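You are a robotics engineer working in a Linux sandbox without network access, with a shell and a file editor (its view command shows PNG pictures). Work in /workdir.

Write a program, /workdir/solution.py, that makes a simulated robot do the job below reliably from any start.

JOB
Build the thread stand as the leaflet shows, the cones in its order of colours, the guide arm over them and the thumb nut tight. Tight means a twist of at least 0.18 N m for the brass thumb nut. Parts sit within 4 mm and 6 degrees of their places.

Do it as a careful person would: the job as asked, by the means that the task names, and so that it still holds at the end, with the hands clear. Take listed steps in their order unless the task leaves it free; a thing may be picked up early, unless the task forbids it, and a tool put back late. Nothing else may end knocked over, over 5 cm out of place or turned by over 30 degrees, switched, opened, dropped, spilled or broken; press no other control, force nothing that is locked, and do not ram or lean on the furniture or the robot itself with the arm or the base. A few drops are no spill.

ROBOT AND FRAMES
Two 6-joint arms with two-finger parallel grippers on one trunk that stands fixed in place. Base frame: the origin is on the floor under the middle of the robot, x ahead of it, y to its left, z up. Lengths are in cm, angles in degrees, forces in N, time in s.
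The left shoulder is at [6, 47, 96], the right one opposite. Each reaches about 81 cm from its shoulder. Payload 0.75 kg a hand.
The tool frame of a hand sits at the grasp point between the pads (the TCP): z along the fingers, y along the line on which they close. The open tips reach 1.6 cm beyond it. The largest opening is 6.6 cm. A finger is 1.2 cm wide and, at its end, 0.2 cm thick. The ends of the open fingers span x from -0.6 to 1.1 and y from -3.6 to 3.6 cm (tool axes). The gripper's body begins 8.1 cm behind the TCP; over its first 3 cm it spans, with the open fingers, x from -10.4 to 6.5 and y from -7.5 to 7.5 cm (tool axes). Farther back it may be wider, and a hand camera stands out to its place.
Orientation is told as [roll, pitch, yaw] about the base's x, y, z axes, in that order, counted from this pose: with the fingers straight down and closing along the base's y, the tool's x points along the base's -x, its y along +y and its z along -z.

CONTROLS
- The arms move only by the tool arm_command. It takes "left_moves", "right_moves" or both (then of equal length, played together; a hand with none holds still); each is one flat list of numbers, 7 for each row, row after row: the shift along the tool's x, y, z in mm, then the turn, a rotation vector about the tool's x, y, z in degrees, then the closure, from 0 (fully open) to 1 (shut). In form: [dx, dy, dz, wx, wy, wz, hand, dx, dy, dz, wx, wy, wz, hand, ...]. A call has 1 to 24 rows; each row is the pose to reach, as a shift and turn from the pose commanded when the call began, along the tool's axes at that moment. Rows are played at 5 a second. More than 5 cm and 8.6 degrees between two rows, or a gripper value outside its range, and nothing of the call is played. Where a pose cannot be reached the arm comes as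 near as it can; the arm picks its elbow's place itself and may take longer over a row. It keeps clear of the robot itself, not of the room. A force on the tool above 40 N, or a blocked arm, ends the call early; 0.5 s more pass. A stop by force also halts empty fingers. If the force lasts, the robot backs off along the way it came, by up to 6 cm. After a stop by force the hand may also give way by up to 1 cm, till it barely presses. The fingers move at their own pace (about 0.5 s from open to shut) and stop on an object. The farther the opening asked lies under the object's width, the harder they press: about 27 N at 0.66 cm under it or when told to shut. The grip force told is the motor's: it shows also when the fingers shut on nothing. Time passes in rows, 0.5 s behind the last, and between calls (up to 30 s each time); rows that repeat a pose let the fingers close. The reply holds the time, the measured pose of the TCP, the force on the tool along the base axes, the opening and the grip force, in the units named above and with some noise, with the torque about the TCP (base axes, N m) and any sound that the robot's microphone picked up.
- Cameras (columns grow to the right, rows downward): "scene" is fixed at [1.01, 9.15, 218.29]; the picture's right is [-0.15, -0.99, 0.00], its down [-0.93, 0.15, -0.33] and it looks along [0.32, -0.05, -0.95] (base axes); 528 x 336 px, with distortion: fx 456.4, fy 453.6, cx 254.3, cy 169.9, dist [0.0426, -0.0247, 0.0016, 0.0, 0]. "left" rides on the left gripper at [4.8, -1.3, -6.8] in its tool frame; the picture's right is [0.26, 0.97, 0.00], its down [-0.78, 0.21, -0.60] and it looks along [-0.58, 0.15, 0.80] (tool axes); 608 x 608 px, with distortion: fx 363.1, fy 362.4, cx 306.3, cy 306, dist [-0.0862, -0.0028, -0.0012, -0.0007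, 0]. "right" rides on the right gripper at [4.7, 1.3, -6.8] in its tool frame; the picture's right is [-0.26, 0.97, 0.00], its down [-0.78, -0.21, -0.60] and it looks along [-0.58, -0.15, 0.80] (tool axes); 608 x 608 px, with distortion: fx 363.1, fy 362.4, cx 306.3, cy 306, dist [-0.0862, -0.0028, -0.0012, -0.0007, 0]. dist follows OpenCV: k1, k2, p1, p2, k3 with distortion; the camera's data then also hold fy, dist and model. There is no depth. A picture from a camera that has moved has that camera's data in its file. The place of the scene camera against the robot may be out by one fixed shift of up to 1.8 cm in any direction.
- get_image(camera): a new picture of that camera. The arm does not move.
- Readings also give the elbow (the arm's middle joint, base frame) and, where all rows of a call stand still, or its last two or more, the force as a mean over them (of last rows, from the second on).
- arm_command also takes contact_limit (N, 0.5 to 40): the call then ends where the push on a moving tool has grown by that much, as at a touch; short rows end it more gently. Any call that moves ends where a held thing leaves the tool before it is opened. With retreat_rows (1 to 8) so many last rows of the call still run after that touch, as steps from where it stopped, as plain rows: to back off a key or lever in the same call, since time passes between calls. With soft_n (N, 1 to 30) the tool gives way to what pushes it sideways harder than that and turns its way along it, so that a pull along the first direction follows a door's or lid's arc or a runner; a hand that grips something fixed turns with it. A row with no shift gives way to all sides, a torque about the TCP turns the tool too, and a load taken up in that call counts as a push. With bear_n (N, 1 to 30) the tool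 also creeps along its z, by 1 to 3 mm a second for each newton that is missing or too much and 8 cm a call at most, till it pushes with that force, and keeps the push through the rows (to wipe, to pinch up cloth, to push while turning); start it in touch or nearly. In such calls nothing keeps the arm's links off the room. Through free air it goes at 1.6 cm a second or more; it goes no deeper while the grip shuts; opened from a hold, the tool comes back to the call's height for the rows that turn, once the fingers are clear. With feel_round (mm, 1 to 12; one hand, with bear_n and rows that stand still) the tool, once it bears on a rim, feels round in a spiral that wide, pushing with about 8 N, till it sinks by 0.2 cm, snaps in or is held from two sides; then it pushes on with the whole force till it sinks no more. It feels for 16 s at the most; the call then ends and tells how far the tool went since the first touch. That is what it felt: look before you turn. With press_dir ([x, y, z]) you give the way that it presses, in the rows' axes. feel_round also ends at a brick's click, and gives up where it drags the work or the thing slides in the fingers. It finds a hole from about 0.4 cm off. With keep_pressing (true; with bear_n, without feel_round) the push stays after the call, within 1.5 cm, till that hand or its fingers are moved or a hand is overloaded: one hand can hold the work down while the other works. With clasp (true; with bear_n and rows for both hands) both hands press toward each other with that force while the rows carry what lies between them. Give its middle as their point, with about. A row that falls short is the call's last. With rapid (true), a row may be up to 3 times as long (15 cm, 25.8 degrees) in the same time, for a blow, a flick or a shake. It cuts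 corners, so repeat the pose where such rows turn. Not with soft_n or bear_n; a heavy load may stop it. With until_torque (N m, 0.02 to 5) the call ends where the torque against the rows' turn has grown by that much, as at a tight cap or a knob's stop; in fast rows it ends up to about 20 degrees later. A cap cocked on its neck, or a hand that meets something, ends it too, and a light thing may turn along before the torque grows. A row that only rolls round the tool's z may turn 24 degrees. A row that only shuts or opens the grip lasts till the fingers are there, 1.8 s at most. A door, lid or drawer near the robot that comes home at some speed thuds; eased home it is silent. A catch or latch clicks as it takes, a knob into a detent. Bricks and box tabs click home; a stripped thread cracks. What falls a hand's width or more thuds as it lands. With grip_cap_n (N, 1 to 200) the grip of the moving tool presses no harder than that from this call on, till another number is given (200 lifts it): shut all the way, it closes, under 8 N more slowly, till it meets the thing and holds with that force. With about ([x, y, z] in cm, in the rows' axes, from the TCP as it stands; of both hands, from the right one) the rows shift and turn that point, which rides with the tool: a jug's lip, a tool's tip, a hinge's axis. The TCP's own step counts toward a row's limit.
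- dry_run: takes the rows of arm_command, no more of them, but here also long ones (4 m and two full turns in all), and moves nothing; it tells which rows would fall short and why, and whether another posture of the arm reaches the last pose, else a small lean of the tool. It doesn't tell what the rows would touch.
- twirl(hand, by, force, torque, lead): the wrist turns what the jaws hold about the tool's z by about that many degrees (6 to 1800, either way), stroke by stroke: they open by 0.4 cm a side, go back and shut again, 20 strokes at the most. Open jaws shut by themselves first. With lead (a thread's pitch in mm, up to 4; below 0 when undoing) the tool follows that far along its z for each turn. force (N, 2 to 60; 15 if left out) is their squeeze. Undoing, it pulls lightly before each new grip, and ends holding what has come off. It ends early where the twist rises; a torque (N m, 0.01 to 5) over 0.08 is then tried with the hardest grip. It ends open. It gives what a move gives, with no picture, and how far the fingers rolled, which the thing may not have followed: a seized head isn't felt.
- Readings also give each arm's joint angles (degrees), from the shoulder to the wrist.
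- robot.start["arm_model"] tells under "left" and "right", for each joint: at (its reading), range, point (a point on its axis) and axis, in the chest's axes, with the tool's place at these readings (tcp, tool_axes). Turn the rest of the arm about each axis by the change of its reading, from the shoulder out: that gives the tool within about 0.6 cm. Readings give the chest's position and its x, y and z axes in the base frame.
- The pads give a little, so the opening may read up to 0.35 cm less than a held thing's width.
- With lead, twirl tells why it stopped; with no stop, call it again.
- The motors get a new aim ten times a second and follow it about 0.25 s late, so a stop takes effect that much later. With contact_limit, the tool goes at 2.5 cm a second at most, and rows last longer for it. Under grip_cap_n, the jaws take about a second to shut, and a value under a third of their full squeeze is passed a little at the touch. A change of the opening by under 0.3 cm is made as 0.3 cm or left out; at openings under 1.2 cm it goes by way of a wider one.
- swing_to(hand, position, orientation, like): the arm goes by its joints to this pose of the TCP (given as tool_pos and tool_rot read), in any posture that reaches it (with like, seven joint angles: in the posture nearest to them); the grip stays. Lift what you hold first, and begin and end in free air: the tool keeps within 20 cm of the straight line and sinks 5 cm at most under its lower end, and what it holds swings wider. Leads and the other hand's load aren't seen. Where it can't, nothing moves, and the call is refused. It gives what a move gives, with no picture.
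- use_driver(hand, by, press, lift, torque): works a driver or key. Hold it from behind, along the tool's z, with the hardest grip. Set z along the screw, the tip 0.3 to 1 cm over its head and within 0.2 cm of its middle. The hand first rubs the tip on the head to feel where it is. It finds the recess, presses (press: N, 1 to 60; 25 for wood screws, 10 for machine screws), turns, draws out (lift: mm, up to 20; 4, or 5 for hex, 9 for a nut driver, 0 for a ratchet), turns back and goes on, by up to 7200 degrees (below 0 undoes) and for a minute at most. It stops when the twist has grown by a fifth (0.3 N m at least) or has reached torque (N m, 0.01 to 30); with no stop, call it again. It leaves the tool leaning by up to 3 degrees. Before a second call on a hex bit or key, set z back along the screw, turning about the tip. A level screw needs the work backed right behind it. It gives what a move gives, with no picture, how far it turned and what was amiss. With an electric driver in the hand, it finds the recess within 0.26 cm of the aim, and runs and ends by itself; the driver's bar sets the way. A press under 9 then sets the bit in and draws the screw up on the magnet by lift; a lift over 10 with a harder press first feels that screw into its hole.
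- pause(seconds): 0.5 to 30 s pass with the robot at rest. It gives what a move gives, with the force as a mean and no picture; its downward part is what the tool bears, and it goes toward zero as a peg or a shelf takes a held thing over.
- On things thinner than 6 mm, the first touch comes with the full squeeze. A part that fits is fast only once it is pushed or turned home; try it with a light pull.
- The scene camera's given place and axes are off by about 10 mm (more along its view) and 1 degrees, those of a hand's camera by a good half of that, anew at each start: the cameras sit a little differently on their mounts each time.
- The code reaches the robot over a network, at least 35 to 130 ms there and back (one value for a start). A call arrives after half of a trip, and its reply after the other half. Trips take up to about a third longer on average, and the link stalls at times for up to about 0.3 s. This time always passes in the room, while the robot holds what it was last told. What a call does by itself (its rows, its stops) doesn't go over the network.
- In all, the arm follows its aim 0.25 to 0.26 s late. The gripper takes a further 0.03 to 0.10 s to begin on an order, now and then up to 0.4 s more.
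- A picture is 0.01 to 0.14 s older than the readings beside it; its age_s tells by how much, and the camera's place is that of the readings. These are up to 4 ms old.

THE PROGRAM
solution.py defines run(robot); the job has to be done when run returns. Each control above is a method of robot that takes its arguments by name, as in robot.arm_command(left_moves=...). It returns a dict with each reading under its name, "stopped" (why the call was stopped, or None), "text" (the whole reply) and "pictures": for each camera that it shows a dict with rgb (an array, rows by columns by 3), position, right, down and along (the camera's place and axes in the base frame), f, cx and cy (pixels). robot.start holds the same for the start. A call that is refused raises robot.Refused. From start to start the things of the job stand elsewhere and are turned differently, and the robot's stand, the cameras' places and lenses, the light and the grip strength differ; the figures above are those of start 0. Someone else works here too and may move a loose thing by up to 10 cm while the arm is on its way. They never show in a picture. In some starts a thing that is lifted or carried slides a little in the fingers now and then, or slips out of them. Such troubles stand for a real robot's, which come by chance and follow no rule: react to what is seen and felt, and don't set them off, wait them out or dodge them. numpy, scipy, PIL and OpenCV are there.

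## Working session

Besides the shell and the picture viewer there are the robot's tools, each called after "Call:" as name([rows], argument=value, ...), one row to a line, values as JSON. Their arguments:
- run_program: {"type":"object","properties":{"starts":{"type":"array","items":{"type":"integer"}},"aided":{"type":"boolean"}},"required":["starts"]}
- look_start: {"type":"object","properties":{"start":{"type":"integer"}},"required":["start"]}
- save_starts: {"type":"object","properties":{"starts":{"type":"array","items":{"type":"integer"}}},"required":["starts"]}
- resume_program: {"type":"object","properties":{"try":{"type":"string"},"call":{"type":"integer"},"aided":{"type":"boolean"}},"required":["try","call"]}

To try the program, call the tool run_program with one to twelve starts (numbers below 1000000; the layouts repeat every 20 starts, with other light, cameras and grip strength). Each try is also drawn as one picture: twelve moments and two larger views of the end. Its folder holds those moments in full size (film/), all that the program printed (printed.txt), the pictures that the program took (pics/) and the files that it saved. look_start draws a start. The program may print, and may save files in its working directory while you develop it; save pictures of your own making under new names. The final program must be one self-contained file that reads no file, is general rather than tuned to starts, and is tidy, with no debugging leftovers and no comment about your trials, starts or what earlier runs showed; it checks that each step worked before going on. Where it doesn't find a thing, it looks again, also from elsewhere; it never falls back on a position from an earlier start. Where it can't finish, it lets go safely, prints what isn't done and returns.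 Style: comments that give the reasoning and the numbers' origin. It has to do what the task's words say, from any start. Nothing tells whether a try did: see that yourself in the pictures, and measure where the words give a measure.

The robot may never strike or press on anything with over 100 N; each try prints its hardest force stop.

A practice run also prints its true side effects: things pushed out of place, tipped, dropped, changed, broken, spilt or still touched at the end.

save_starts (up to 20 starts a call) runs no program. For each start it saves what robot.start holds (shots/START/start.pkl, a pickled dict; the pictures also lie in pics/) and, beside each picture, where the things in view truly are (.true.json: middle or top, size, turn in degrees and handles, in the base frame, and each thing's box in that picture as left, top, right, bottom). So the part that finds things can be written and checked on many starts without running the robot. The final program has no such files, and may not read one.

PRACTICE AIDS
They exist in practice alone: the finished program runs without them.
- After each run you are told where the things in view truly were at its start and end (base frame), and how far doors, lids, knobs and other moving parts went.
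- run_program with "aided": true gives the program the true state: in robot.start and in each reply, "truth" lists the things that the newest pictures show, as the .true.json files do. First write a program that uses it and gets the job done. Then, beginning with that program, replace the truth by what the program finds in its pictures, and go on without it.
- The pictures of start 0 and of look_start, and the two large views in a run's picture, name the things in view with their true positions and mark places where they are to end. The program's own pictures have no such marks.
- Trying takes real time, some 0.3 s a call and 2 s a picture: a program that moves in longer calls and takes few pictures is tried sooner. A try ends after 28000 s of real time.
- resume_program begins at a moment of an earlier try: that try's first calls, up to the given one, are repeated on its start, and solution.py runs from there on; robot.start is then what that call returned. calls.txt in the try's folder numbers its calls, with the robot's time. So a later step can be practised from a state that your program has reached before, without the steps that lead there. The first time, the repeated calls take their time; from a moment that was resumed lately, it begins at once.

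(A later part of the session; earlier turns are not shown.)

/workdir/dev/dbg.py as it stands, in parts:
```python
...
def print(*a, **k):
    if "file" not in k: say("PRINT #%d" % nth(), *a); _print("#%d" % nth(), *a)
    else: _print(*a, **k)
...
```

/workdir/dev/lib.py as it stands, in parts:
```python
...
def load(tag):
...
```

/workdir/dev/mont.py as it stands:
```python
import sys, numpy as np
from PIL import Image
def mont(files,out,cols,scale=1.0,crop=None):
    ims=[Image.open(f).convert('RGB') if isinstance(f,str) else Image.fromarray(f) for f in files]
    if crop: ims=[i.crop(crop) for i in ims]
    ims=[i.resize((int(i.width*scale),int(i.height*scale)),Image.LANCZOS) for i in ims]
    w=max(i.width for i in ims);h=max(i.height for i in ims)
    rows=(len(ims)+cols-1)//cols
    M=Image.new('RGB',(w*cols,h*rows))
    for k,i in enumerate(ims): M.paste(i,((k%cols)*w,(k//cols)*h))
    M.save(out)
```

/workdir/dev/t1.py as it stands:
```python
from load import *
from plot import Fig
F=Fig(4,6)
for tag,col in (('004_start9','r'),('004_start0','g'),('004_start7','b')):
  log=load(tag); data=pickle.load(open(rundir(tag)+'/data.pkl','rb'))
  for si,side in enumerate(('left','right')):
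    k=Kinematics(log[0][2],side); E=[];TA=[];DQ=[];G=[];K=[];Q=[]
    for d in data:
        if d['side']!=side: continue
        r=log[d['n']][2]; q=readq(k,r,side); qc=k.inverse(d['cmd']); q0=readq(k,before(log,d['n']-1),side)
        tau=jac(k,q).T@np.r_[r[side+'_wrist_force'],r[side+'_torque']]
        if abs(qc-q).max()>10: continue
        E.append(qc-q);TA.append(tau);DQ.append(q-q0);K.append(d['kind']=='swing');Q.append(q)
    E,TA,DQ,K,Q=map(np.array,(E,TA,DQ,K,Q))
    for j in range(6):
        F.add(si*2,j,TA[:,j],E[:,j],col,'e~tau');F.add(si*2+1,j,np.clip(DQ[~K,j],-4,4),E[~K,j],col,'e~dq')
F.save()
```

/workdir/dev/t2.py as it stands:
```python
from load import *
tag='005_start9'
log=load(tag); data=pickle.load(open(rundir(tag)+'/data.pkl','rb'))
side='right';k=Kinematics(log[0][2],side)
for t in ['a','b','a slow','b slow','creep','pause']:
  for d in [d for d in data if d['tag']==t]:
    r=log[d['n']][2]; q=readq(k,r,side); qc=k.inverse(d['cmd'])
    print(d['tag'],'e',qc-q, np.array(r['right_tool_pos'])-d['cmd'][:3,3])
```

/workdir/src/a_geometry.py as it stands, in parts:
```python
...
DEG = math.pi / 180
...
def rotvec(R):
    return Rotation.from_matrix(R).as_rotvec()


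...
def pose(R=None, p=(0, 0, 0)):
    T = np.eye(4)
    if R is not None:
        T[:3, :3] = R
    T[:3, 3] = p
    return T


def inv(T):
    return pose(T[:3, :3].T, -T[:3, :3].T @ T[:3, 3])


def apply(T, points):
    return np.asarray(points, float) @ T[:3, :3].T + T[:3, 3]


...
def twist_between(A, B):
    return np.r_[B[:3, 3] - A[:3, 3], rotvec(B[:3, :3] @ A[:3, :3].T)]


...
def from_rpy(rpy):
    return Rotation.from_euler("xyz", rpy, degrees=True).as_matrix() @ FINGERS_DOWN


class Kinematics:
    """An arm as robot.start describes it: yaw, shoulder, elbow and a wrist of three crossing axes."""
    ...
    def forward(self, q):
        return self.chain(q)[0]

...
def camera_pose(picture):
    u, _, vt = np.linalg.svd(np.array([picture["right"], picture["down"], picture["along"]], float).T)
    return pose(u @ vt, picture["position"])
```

```bash
cd /workdir/dev; cat > /tmp/a.py <<'E'
from lib import *
log=[l for l in load(sys.argv[1]) if 'refused' not in l[2]]; st=log[0][2]
rd=lambda r: pose(from_rpy(r['right_tool_rot']),r['right_tool_pos'])
seat=inv(rd(st))@camera_pose(st['pictures']['right']); prev=None; out=[]
foot=np.array([0.33,0,1])+17.6*np.array([math.sin(45*DEG),0,math.cos(45*DEG)])
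for n in range(int(sys.argv[2]),int(sys.argv[3])):
    name,kw,r=log[n]
    if 'right_tool_pos' in r: prev=rd(r)
    if name=='get_image' and kw['camera']=='right':
        T=camera_pose(r['pictures']['right'])@inv(seat); t=twist_between(prev,T)
        print(n,t[:3],t[3:]/DEG,'foot',apply(T,foot)-apply(prev,foot), sorted(r)[:6] if not out else ''); out.append(1)
E
cp /tmp/a.py t1.py; python t1.py 026_start53 156 230; python t1.py 026_start60 60 130
```

```text
159 [ 0.24  0.1  -0.07] [0.12 0.09 0.02] foot [ 0.21  0.14 -0.07] ['pictures', 'stopped', 'taken', 'text', 'truth']
162 [ 0.23  0.06 -0.07] [0.04 0.13 0.08] foot [ 0.19  0.08 -0.07] 
168 [ 0.27  0.08 -0.03] [0.07 0.14 0.04] foot [ 0.22  0.11 -0.03] 
172 [ 0.22  0.09 -0.07] [ 0.03  0.1  -0.01] foot [ 0.19  0.1  -0.07] 
177 [ 0.27  0.06 -0.06] [ 0.05  0.1  -0.01] foot [ 0.23  0.08 -0.06] 
182 [ 0.24  0.05 -0.05] [0.09 0.12 0.03] foot [ 0.21  0.08 -0.05] 
189 [ 0.24  0.09 -0.07] [ 0.04  0.06 -0.04] foot [ 0.22  0.1  -0.07] 
192 [ 0.26  0.07 -0.06] [0.11 0.07 0.02] foot [ 0.24  0.1  -0.06] 
198 [ 0.22  0.07 -0.06] [0.09 0.12 0.  ] foot [ 0.18  0.1  -0.06] 
203 [ 0.25  0.09 -0.08] [0.1  0.1  0.02] foot [ 0.21  0.12 -0.08] 
208 [ 0.28  0.08 -0.03] [0.07 0.14 0.1 ] foot [ 0.24  0.11 -0.03] 
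213 [ 0.25  0.05 -0.07] [0.12 0.09 0.02] foot [ 0.22  0.09 -0.07] 
220 [ 0.23  0.06 -0.06] [0.03 0.09 0.01] foot [ 0.2   0.07 -0.06] 
223 [ 0.23  0.06 -0.06] [ 0.12  0.1  -0.01] foot [ 0.2   0.1  -0.06] 
229 [ 0.24  0.09 -0.07] [0.04 0.11 0.08] foot [ 0.21  0.1  -0.07] 
64 [ 0.09 -0.07 -0.15] [-0.05 -0.01 -0.02] foot [ 0.1  -0.09 -0.15] ['pictures', 'stopped', 'taken', 'text', 'truth']
69 [ 0.1  -0.06 -0.06] [-0.04 -0.02  0.04] foot [ 0.11 -0.07 -0.06] 
74 [ 0.08 -0.05 -0.11] [-0.04  0.    0.04] foot [ 0.08 -0.07 -0.11] 
81 [ 0.08 -0.07 -0.1 ] [ 0.01 -0.02  0.01] foot [ 0.09 -0.07 -0.1 ] 
87 [ 0.09 -0.07 -0.07] [-0.03 -0.01  0.07] foot [ 0.09 -0.08 -0.07] 
92 [ 0.11 -0.04 -0.1 ] [-0.06 -0.02 -0.02] foot [ 0.12 -0.06 -0.1 ] 
97 [ 0.06 -0.02 -0.1 ] [ 0.02 -0.02  0.01] foot [ 0.07 -0.02 -0.1 ] 
102 [ 0.09 -0.05 -0.13] [ 0.   -0.05  0.07] foot [ 0.1  -0.05 -0.13] 
109 [ 0.11 -0.05 -0.13] [-0.04 -0.02  0.03] foot [ 0.11 -0.06 -0.13] 
115 [ 0.09 -0.06 -0.13] [-0.04 -0.07  0.02] foot [ 0.11 -0.07 -0.13] 
120 [ 0.12 -0.07 -0.08] [-0.06  0.    0.06] foot [ 0.12 -0.09 -0.08] 
125 [ 0.09 -0.07 -0.12] [-0.02 -0.06 -0.01] foot [ 0.11 -0.07 -0.11] 
```

```bash
cd /workdir/dev; cat > t1.py <<'E'
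from lib import *
for tag in sys.argv[1:]:
  log=[l for l in load(tag) if 'refused' not in l[2]]; st=log[0][2]
  for side in ('right','left'):
    rd=lambda r: pose(from_rpy(r[side+'_tool_rot']),r[side+'_tool_pos'])
    kin=Kinematics(st,side)
    prev=rd(st); D=[]; q=None
    for name,kw,r in log:
        if side+'_tool_pos' in r: prev=rd(r); q=np.array(r[side+'_joint angles'])[Kinematics.JOINTS]
        if side in (r.get('pictures') or {}): D.append((prev,camera_pose(r['pictures'][side]),q))
    # model: cam = p + R a + b
    A=np.vstack([np.c_[T[:3,:3],np.eye(3)] for T,C,q in D]); y=np.concatenate([C[:3,3]-T[:3,3] for T,C,q in D])
    x=np.linalg.lstsq(A[:,:3],y,rcond=None)[0]; x2=np.linalg.lstsq(A,y,rcond=None)[0]
    S=[inv(T)@C for T,C,q in D]; rv=np.array([rotvec(s[:3,:3]@S[0][:3,:3].T) for s in S])/DEG
    fk=np.array([twist_between(kin.forward(q),T) for T,C,q in D])
    print(tag,side,len(D),'start seat',S[0][:3,3],'fit',x,'res',np.median(np.abs(A[:,:3]@x-y)).round(3),'| with base shift',x2,np.median(np.abs(A@x2-y)).round(3),'rot',np.median(rv,0),rv.std(0),'| fk',fk[:,:3].mean(0),fk[:,:3].std(0))
E
python t1.py 026_start53 026_start60 017_start41 017_start42 017_start47 017_start48 017_start50
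```

```text
026_start53 right 250 start seat [ 4.68  1.44 -6.71] fit [ 4.7   1.26 -6.63] res 0.045 | with base shift [ 4.74  1.24 -6.78  0.05  0.16 -0.08] 0.008 rot [-0.07 -0.06  0.02] [0.04 0.03 0.04] | fk [ 0.03  0.01 -0.02] [0.03 0.02 0.03]
026_start53 left 249 start seat [ 4.75 -1.33 -6.9 ] fit [ 4.64 -1.29 -6.82] res 0.021 | with base shift [ 4.74 -1.25 -6.78  0.   -0.07  0.11] 0.009 rot [-0.01 -0.07  0.01] [0.03 0.05 0.03] | fk [ 0.01  0.02 -0.  ] [0.02 0.02 0.03]
026_start60 right 805 start seat [ 4.64  1.38 -6.73] fit [ 4.71  1.27 -6.64] res 0.012 | with base shift [ 4.76  1.26 -6.78  0.1   0.11 -0.05] 0.012 rot [-0.    0.01 -0.05] [0.04 0.04 0.03] | fk [ 0.02  0.   -0.  ] [0.02 0.03 0.04]
026_start60 left 764 start seat [ 4.77 -1.29 -6.87] fit [ 4.65 -1.29 -6.82] res 0.012 | with base shift [ 4.75 -1.25 -6.79 -0.01 -0.07  0.09] 0.01 rot [-0.06 -0.03  0.01] [0.04 0.04 0.02] | fk [ 0.01 -0.   -0.01] [0.03 0.02 0.04]
017_start41 right 231 start seat [ 4.63  1.36 -6.71] fit [ 4.68  1.23 -6.68] res 0.033 | with base shift [ 4.75  1.26 -6.79  0.11  0.1  -0.07] 0.01 rot [ 0.02  0.04 -0.02] [0.04 0.03 0.03] | fk [ 0.01 -0.01 -0.02] [0.03 0.03 0.04]
017_start41 left 134 start seat [ 4.76 -1.32 -6.88] fit [ 4.68 -1.3  -6.85] res 0.023 | with base shift [ 4.75 -1.26 -6.78 -0.01 -0.06  0.1 ] 0.011 rot [ 0.09 -0.02 -0.04] [0.04 0.03 0.03] | fk [-0.01 -0.   -0.01] [0.03 0.03 0.03]
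017_start42 right 155 start seat [ 4.7   1.35 -6.75] fit [ 4.7   1.31 -6.71] res 0.025 | with base shift [ 4.75  1.26 -6.79  0.05  0.09 -0.05] 0.01 rot [-0.    0.01 -0.01] [0.04 0.05 0.04] | fk [ 0.   -0.01 -0.01] [0.03 0.02 0.04]
017_start42 left 134 start seat [ 4.74 -1.28 -6.83] fit [ 4.69 -1.29 -6.83] res 0.018 | with base shift [ 4.75 -1.27 -6.79  0.01 -0.04  0.07] 0.01 rot [-0.06  0.01  0.01] [0.05 0.04 0.03] | fk [-0.01 -0.   -0.01] [0.02 0.02 0.03]
017_start47 right 158 start seat [ 4.65  1.39 -6.73] fit [ 4.65  1.27 -6.69] res 0.034 | with base shift [ 4.75  1.26 -6.78  0.1   0.11 -0.07] 0.011 rot [-0.07 -0.02  0.03] [0.05 0.06 0.04] | fk [-0.02 -0.01  0.01] [0.03 0.02 0.03]
017_start47 left 128 start seat [ 4.75 -1.29 -6.89] fit [ 4.67 -1.3  -6.85] res 0.022 | with base shift [ 4.75 -1.26 -6.78 -0.01 -0.06  0.1 ] 0.012 rot [ 0.04 -0.03 -0.05] [0.04 0.05 0.03] | fk [-0.   -0.    0.03] [0.03 0.02 0.04]
017_start48 right 176 start seat [ 4.89  1.36 -6.72] fit [ 4.78  1.41 -6.71] res 0.023 | with base shift [ 4.75  1.26 -6.8  -0.14  0.1  -0.09] 0.013 rot [ 0.05 -0.03  0.01] [0.04 0.06 0.06] | fk [0.01 0.01 0.03] [0.03 0.03 0.03]
017_start48 left 156 start seat [ 4.66 -1.27 -6.92] fit [ 4.66 -1.21 -6.87] res 0.021 | with base shift [ 4.76 -1.25 -6.78  0.07 -0.01  0.12] 0.011 rot [-0.01  0.03  0.05] [0.05 0.06 0.04] | fk [0.01 0.01 0.04] [0.02 0.02 0.03]
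017_start50 right 181 start seat [ 4.78  1.07 -6.71] fit [ 4.89  1.19 -6.8 ] res 0.037 | with base shift [ 4.75  1.25 -6.79 -0.01 -0.17 -0.08] 0.01 rot [-0.04 -0.08 -0.01] [0.05 0.05 0.03] | fk [ 0.02 -0.    0.01] [0.03 0.03 0.03]
017_start50 left 160 start seat [ 4.81 -1.16 -6.92] fit [ 4.78 -1.24 -6.91] res 0.024 | with base shift [ 4.74 -1.26 -6.78 -0.04  0.08  0.12] 0.011 rot [ 0.07  0.   -0.06] [0.04 0.04 0.04] | fk [ 0.02 -0.    0.01] [0.02 0.03 0.03]
```

```bash
cd /workdir/dev; python - <<'E'
s=open('t1.py').read()
i=s.index("    print(tag")
s=s[:i]+"    r=np.linalg.norm((A@x2-y).reshape(-1,3),axis=1); a=np.linalg.norm(rv-np.median(rv,0),axis=1); print(tag,side,np.quantile(r,[.5,.9,.99,1]),np.quantile(a,[.5,.9,.99,1]))\n"
open('t2.py','w').write(s)
E
python t2.py 026_start53 017_start41 017_start42 017_start47 017_start48 017_start50; python - <<'E'
import pickle
l=pickle.load(open('/workdir/runs/026_start53/log.pkl','rb'))
r=[x for x in l if x[0]=='get_image'][5][2]; print({k:v for k,v in r.items() if k!='truth'})
E
```

```text
026_start53 right [0.02 0.04 0.06 0.1 ] [0.06 0.09 0.16 0.31]
026_start53 left [0.02 0.04 0.06 0.1 ] [0.05 0.09 0.16 0.19]
017_start41 right [0.02 0.04 0.05 0.07] [0.06 0.09 0.11 0.18]
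017_start41 left [0.02 0.05 0.06 0.06] [0.06 0.08 0.11 0.14]
017_start42 right [0.02 0.04 0.06 0.06] [0.06 0.1  0.14 0.21]
017_start42 left [0.02 0.04 0.08 0.09] [0.06 0.1  0.15 0.18]
017_start47 right [0.02 0.04 0.07 0.11] [0.07 0.12 0.17 0.23]
017_start47 left [0.03 0.04 0.12 0.15] [0.06 0.11 0.18 0.19]
017_start48 right [0.03 0.05 0.11 0.15] [0.06 0.11 0.43 0.46]
017_start48 left [0.03 0.05 0.1  0.18] [0.07 0.11 0.23 0.48]
017_start50 right [0.03 0.04 0.05 0.1 ] [0.06 0.11 0.14 0.15]
017_start50 left [0.02 0.04 0.05 0.06] [0.06 0.1  0.13 0.23]
{'stopped': None, 'text': 'taken', 'taken': '', 'pictures': {'left': {'position': array([ 47.39,  26.57, 114.68]), 'right': array([ 0.9253,  0.3788, -0.0153]), 'down': array([ 0.342 , -0.8167,  0.4649]), 'along': array([ 0.1636, -0.4353, -0.8853]), 'f': 363.1, 'cx': 306.3, 'cy': 306.0, 'fy': 362.4, 'dist': array([-0.0862, -0.0028, -0.0012, -0.0007,  0.    ]), 'model': 'radial', 'age_s': 0.034}}}
```

```bash
cd /workdir/runs; grep -B26 -m1 "doesn't sit right" 026_start53/dbg.txt | tr -s ' ' | cut -c1-150; grep -E "^X    stir|^X    \[" 026_start60/dbg.txt | awk '{k=($2=="stir")?"stir"$4:"sink"; n[k]++; if($NF=="IN")s[k]++} END{for(k in n)print k,n[k],s[k]}'; grep -B3 -A8 "no clear way" 026_start60/dbg.txt | tr -s ' ' | cut -c1-150 | head -24
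```

```text
 held #602 o266r+0.68/3/1.0 o267l+0.71/2/0.8 [0.09 0.01 1.31] pitch 58.1 roll 0.4 sd [0.12 0.06 0.17]
 #603 line r z24.0 miss [-0.06 -0.03 -0.13] [-0.04 0.18 0.01] t669 F[-1.4, 0.4, -4.0] M[0.08, -0.06, -0.17] w1.11 g33
 #604 line r z24.0 miss [-0.13 -0.02 -0.17] [-0.02 0.21 0.05] t670 F[7.4, 4.0, -1.9] M[-0.12, 0.04, 0.22] w1.11 g33
 #605 line r z23.9 miss [-0.16 -0.02 -0.17] [-0.02 0.2 0.18] t671 F[11.6, 7.6, 0.3] M[-0.14, 0.06, 0.18] w1.11 g33
 held #607 o268r+0.66/3/1.1 o269l+0.69/2/0.4 [0.09 0.01 1.31] pitch 58.1 roll 0.4 sd [0.11 0.06 0.17]
 #608 line r z22.7 miss [-0.19 -0.18 -0.81] [-0.42 0.27 0.25] t674 F[-5.5, -3.1, 3.8] M[-0.17, -0.15, -0.14] w1.11 g33
 held #610 o270r+0.65/3/0.9 o271l+0.70/2/0.6 [ 0.07 -0. 1.34] pitch 58.5 roll 0.4 sd [0.12 0.06 0.19]
 offset [0.25 0.15 5.02] lean 0.4 yaw -0.5 entry 5.20 height 1.00
 #611 line r z22.3 miss [ 0.03 -0.24 -0.37] [-0.31 0.04 0.1 ] t677 F[-5.9, -3.0, -0.1] M[0.22, -0.05, -0.08] w1.11 g33
 held #613 o272r+0.66/3/0.8 o273l+0.70/2/0.4 [ 0.04 -0.01 1.37] pitch 58.6 roll 0.4 sd [0.13 0.07 0.2 ]
 offset [0.02 0.32 4.18] lean 0.3 yaw -0.3 entry 5.20 height 1.00
 #614 line r z19.1 miss [ 0.12 -0.33 -0.9 ] [-0.38 -0.12 0.23] t680 F[-4.0, -1.0, 5.4] M[-0.26, 0.1, -0.08] w1.11 g33
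 held #616 o274r+0.66/3/0.9 o275l+0.69/2/1.0 [-0.01 -0.01 1.35] pitch 58.6 roll 0.3 sd [0.13 0.07 0.2 ]
 offset [0.06 0.41 1.65] lean 0.5 yaw -0.5 entry 5.20 height 1.00
 #617 line r z18.6 miss [ 0.03 -0.49 -1.01] [-0.83 0.29 0. ] t682 F[1.5, 0.7, 5.9] M[-0.07, 0.16, 0.17] w1.11 g33
 held #619 o276r+0.66/3/0.9 o277l+0.68/2/1.1 [-0.02 -0.02 1.35] pitch 58.4 roll 0.1 sd [0.13 0.07 0.21]
 offset [0.1 0.61 1.23] lean 1.1 yaw -0.3 entry 5.20 height 1.00
 #620 line r z18.0 miss [ 0.09 -0.62 -1.25] [-1.17 0.09 0.07] t685 F[-2.5, 0.1, 8.0] M[-0.13, 0.12, 0.09] w1.11 g33
 held #622 o278r+0.65/3/0.7 o279l+0.70/2/0.5 [-0.04 -0.02 1.36] pitch 58.4 roll 0.0 sd [0.13 0.07 0.21]
 offset [0.07 0.66 0.9 ] lean 1.2 yaw -0.3 entry 5.20 height 1.00
 #623 line r z19.2 miss [ 0.21 0.04 -0.04] [ 0.09 -0.07 -0.18] t688 F[-2.3, -0.5, 7.8] M[-0.17, 0.02, -0.03] w1.11 g33
 #624 open r 2.7 t689 F[1.8, 1.2, 2.3] M[0.05, 0.11, 0.2] w2.70 g0
 #625 line r z26.4 miss [-0.11 0.02 0.11] [-0.28 -0.22 0.16] t691 F[-0.7, -1.4, -4.2] M[0.13, -0.09, -0.17] w2.70 g0
 o280 r 
 o281 l 
 offset [0.02 0.5 0.84] lean 0.5 yaw -0.2 entry 5.20 height 1.00
PRINT #627 the mast doesn't sit right
stir1.2 31 2
sink 132 94
stir0 38 7
PRINT #1252 the right arm can't get the mast there as it holds it
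 #1252 open l 6.6 t1489 F[1.9, -1.1, -2.7] M[-0.01, 0.05, -0.02] w6.60 g0
 held #1253 o525r+0.70/6/1.1 o526r+0.70/7/0.4 [0.48 0.03 0.74] pitch 46.9 roll 1.0 sd [0.22 0.1 0.25]
TROUBLE in travel 1253 Trouble no clear way for the left arm
 #1254 swing l [ 41. -29. 114. -4. 96. 15.] miss [ 0.11 -0.09 0.1 -0.15 -0.13 0.02]
PUT #1254 [ 60.19 -34.94 0.59] heading 44 cost 1.6 watcher False
TROUBLE in travel 1254 Trouble no clear way for the right arm
PRINT #1254 no clear way for the right arm
 #1254 open l 6.6 t1494 F[3.7, -4.3, 2.6] M[-0.17, -0.15, -0.03] w6.60 g0
 held #1255 o526r+0.70/7/0.4 o527r+0.70/7/1.6 [0.51 0.04 0.51] pitch 46.8 roll 0.7 sd [0.21 0.1 0.21]
TROUBLE in travel 1255 Trouble no clear way for the left arm
PUT #1255 [ 60.19 -34.94 0.59] heading 44 cost 1.6 watcher False
 #1256 swing r [39. 47. 18. 7. 67. -6.] miss [-0.1 2.71 -3.82 0.26 2.06 -0.26]
 #1257 swing r [ -0. 26. 33. 23. 69. -42.] miss [-0.17 0.14 -0.32 0.09 0.56 -0.2 ]
 #1258 swing r [ 3. 16. 84. 41. 49. -60.] miss [-0.15 0.86 -1.71 -0.4 0.98 0.53]
 #1259 swing r [ 3. 17. 87. 44. 45. -64.] miss [-0.18 -0.05 -1.04 -0.26 0.65 0.32]
 held #1260 o527r+0.70/7/1.6 o528r+0.58/4/1.2 [0.53 0.05 0.54] pitch 46.6 roll 0.6 sd [0.18 0.09 0.19]
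ANEW #1260 [-0.22 -0.15 0. ]
 #1262 swing l [ 61. 65. 37. -11. 28. 9.] miss [ 0.24 -0.4 0.62 -0.88 -0.23 0.53]
--
 #1985 open l 6.6 t2364 F[0.6, 0.0, 1.8] M[0.14, 0.17, -0.08] w6.60 g0
PUT #1985 [60.85 -0.47 1.02] heading 45 cost 2.6 watcher True
 #1986 swing l [ 41. -29. 114. -4. 96. 15.] miss [ 0.08 -0.3 0.17 -0.14 -0.26 0.14]
TROUBLE in travel 1986 Trouble no clear way for the right arm
```

```bash
cd /workdir; wc -l src/*.py; cat src/d_belief.py
```

```text
   197 src/a_geometry.py
   205 src/b_shapes.py
   210 src/c_vision.py
   177 src/d_belief.py
   323 src/e_scene.py
   182 src/f_arm.py
   138 src/g_room.py
   126 src/h_plan.py
   313 src/i_job.py
   418 src/j_build.py
  2289 total
# ---------------------------------------------------------------------------------------------
# Belief: one Kalman filter over the arms' errors and the poses of all things.
# Its frame is the robot's base frame, lowered so that the bench's top is z = 0.
# ---------------------------------------------------------------------------------------------

BENCH_HEIGHT, BENCH_HEIGHT_DOUBT = 74.0, 2.0  # a desk's height; the first picture of the base measures it


class Belief:
    def __init__(self):
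        self.cov, self.owners = np.zeros((0, 0)), []

    def enrol(self, owner, size):
        owner.slot = slice(len(self.cov), len(self.cov) + size)
        self.cov = np.pad(self.cov, (0, size))
        self.owners.append(owner)

    def drop_last(self):
        kept = self.owners.pop().slot.start
        self.cov = self.cov[:kept, :kept].copy()

    def renew(self, slot, cov, link=None):
        """Give a slot a new value: `link` @ state plus noise of covariance `cov`."""
        link = np.zeros((len(cov), len(self.cov))) if link is None else link
        across = link @ self.cov
        self.cov[slot, :], self.cov[:, slot] = across, across.T
        self.cov[slot, slot] = across @ link.T + cov

    def blank(self):
        return np.zeros((6, len(self.cov)))

    def absorb(self, relation, seen, information, pull):
        """Take in that a shape was `seen` at a pose; `relation` tells the expected pose and its slope."""
        done = np.zeros(len(self.cov))
        for _ in range(3):  # the first errors are degrees large, so the step is taken anew from where it led
            expected, slope = relation()
            across = self.cov @ slope.T
            gain = across @ np.linalg.inv(np.eye(6) + information @ slope @ across)
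            step = gain @ (pull + information @ (twist_between(expected, seen) + slope @ done)) - done
            for owner in self.owners:
                owner.nudge(step[owner.slot])
            done += step
        self.cov -= gain @ information @ across.T
        self.cov = (self.cov + self.cov.T) / 2


def held_against(frame, reference):
    """A relation for Belief.absorb: a frame's pose, told as if the reference stayed where it is now."""
    was = reference()[0]

    def relation():
        (place, slope), (now, reference_slope) = frame(), reference()
        return was @ inv(now) @ place, slope - carried(reference_slope, place[:3, 3] - now[:3, 3])

    return relation


class Thing:
    """Something on the bench or in a hand; `place` is then its pose in that hand's frame."""

    def __init__(self, belief, kind, place, doubt, link=None):
        self.belief, self.kind, self.place = belief, kind, place
        self.holder, self.seat, self.hue = None, None, np.zeros(3)
        self.sightings, self.misses = 0, 0
        belief.enrol(self, 6)
        belief.renew(self.slot, doubt, None if link is None else np.pad(link, ((0, 0), (0, 6))))

    def nudge(self, twist):
        self.place = nudged(self.place, twist)

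    @property
    def world(self):
        return self.holder.tool @ self.place if self.holder else self.place

    def frame(self, offset=np.eye(4)):
        """The pose of a frame fixed to the thing, and how the filter's state moves it."""
        if self.holder:
            tool, slope = self.holder.frame()
            slope = carried(slope, tool[:3, :3] @ self.place[:3, 3])
        else:
            tool, slope = np.eye(4), self.belief.blank()
        slope[:, self.slot] = both_ways(tool[:3, :3])
        world = tool @ self.place
        return world @ offset, carried(slope, world[:3, :3] @ offset[:3, 3])

    def loosen(self, doubt):
        self.belief.cov[self.slot, self.slot] += doubt

    def move_to(self, place, link, doubt):
        """Give the thing a new place, which shares the errors that `link` tells of."""
        self.place, self.holder, self.misses = place, None, 0
        self.belief.renew(self.slot, doubt, link)


class ArmModel:
    """Where a hand and its camera truly are, given what the motors read.

    The errors are joint zeros (degrees), the shift and lean of the arm's mount, a remainder that changes
    as the arm moves on, and the camera's seat. Their sizes follow the robot's data sheet."""
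    ZEROS, MOUNT, REST, SEAT = slice(0, 6), slice(6, 12), slice(12, 18), slice(18, 24)
    REMAINDER = spread(0.05, 0.1)

    def __init__(self, belief, start, side):
        self.belief, self.side, self.kin = belief, side, Kinematics(start, side)
        self.errors, self.seatings = np.zeros(24), 0
        self.errors[8] = -BENCH_HEIGHT
        belief.enrol(self, 24)
        cov = np.zeros((24, 24))
        cov[self.ZEROS, self.ZEROS] = np.diag(np.array([0.9, 0.9, 0.9, 2.7, 2.7, 2.7]) ** 2)
        cov[self.MOUNT, self.MOUNT] = spread(0.4, [0.35, 0.35, 0])
        cov[self.REST, self.REST] = self.REMAINDER
        cov[self.SEAT, self.SEAT] = spread([0.35, 0.35, 0.85], 0.35)
        belief.renew(self.slot, cov)
        self.q = np.array(start[side + "_joint angles"])[Kinematics.JOINTS]
        self.take_readings(start)
        self.seat = inv(self.read) @ camera_pose(start["pictures"][side])

    def nudge(self, step):
        self.errors += step

    def take_readings(self, reply):
        self.width = reply[self.side + "_width"]
        self.read_at(pose(from_rpy(reply[self.side + "_tool_rot"]), reply[self.side + "_tool_pos"]),
                     np.array(reply[self.side + "_joint angles"])[Kinematics.JOINTS])

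    def read_at(self, read, q):
        q = self.kin.refined(q, read)
        # What the model leaves unexplained stays much the same nearby, and is new some 25 degrees on.
        kept = math.exp(-np.linalg.norm(q - self.q) / 25)
        rest = np.arange(self.slot.start, self.slot.stop)[self.REST]
        link = self.belief.blank()
        link[:, rest] = kept * np.eye(6)
        self.belief.renew(slice(rest[0], rest[-1] + 1), (1 - kept ** 2) * self.REMAINDER, link)
        self.errors[self.REST] *= kept
        zeros = np.arange(self.slot.start, self.slot.stop)[self.ZEROS]
        self.belief.cov[zeros, zeros] += (1 - kept) * 0.03 ** 2
        self.read, self.q = read, q

    def mount(self):
        about = pose(None, self.kin.shoulder)
        return nudged(about, self.errors[self.MOUNT]) @ inv(about)

    def true_pose(self, q):
        return nudged(self.mount() @ self.kin.forward(q + self.errors[self.ZEROS]), self.errors[self.REST])

    def joints_for(self, T, like=None):
        """The readings at which the tool is truly at T, or None if that is out of reach."""
        q = self.kin.inverse(inv(self.mount()) @ nudged(T, -self.errors[self.REST]))
        if q is None:
            return None
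        return (q if like is None else self.kin.nearest(q, like)) - self.errors[self.ZEROS]

    @property
    def tool(self):
        return self.true_pose(self.q)

    def frame(self):
        tool, slope = self.tool, self.belief.blank()
        slope[:, self.slot][:, self.ZEROS] = self.kin.jacobian(self.q + self.errors[self.ZEROS])
        slope[:, self.slot][:, self.MOUNT] = carried(np.eye(6), tool[:3, 3] - apply(self.mount(), self.kin.shoulder))
        slope[:, self.slot][:, self.REST] = np.eye(6)
        return tool, slope

    def camera_seat(self):
        return self.seat @ nudged(np.eye(4), self.errors[self.SEAT])

    def camera_frame(self):
        tool, slope = self.frame()
        camera = tool @ self.camera_seat()
        slope = carried(slope, camera[:3, 3] - tool[:3, 3])
        slope[:, self.slot][:, self.SEAT] = both_ways(camera[:3, :3])
        return camera, slope

    def fingers(self, tool):
        return [(shape, tool @ pose(None, [0, side * self.width / 2, 0])) for shape, side in zip(FINGERS, (1, -1))]
```

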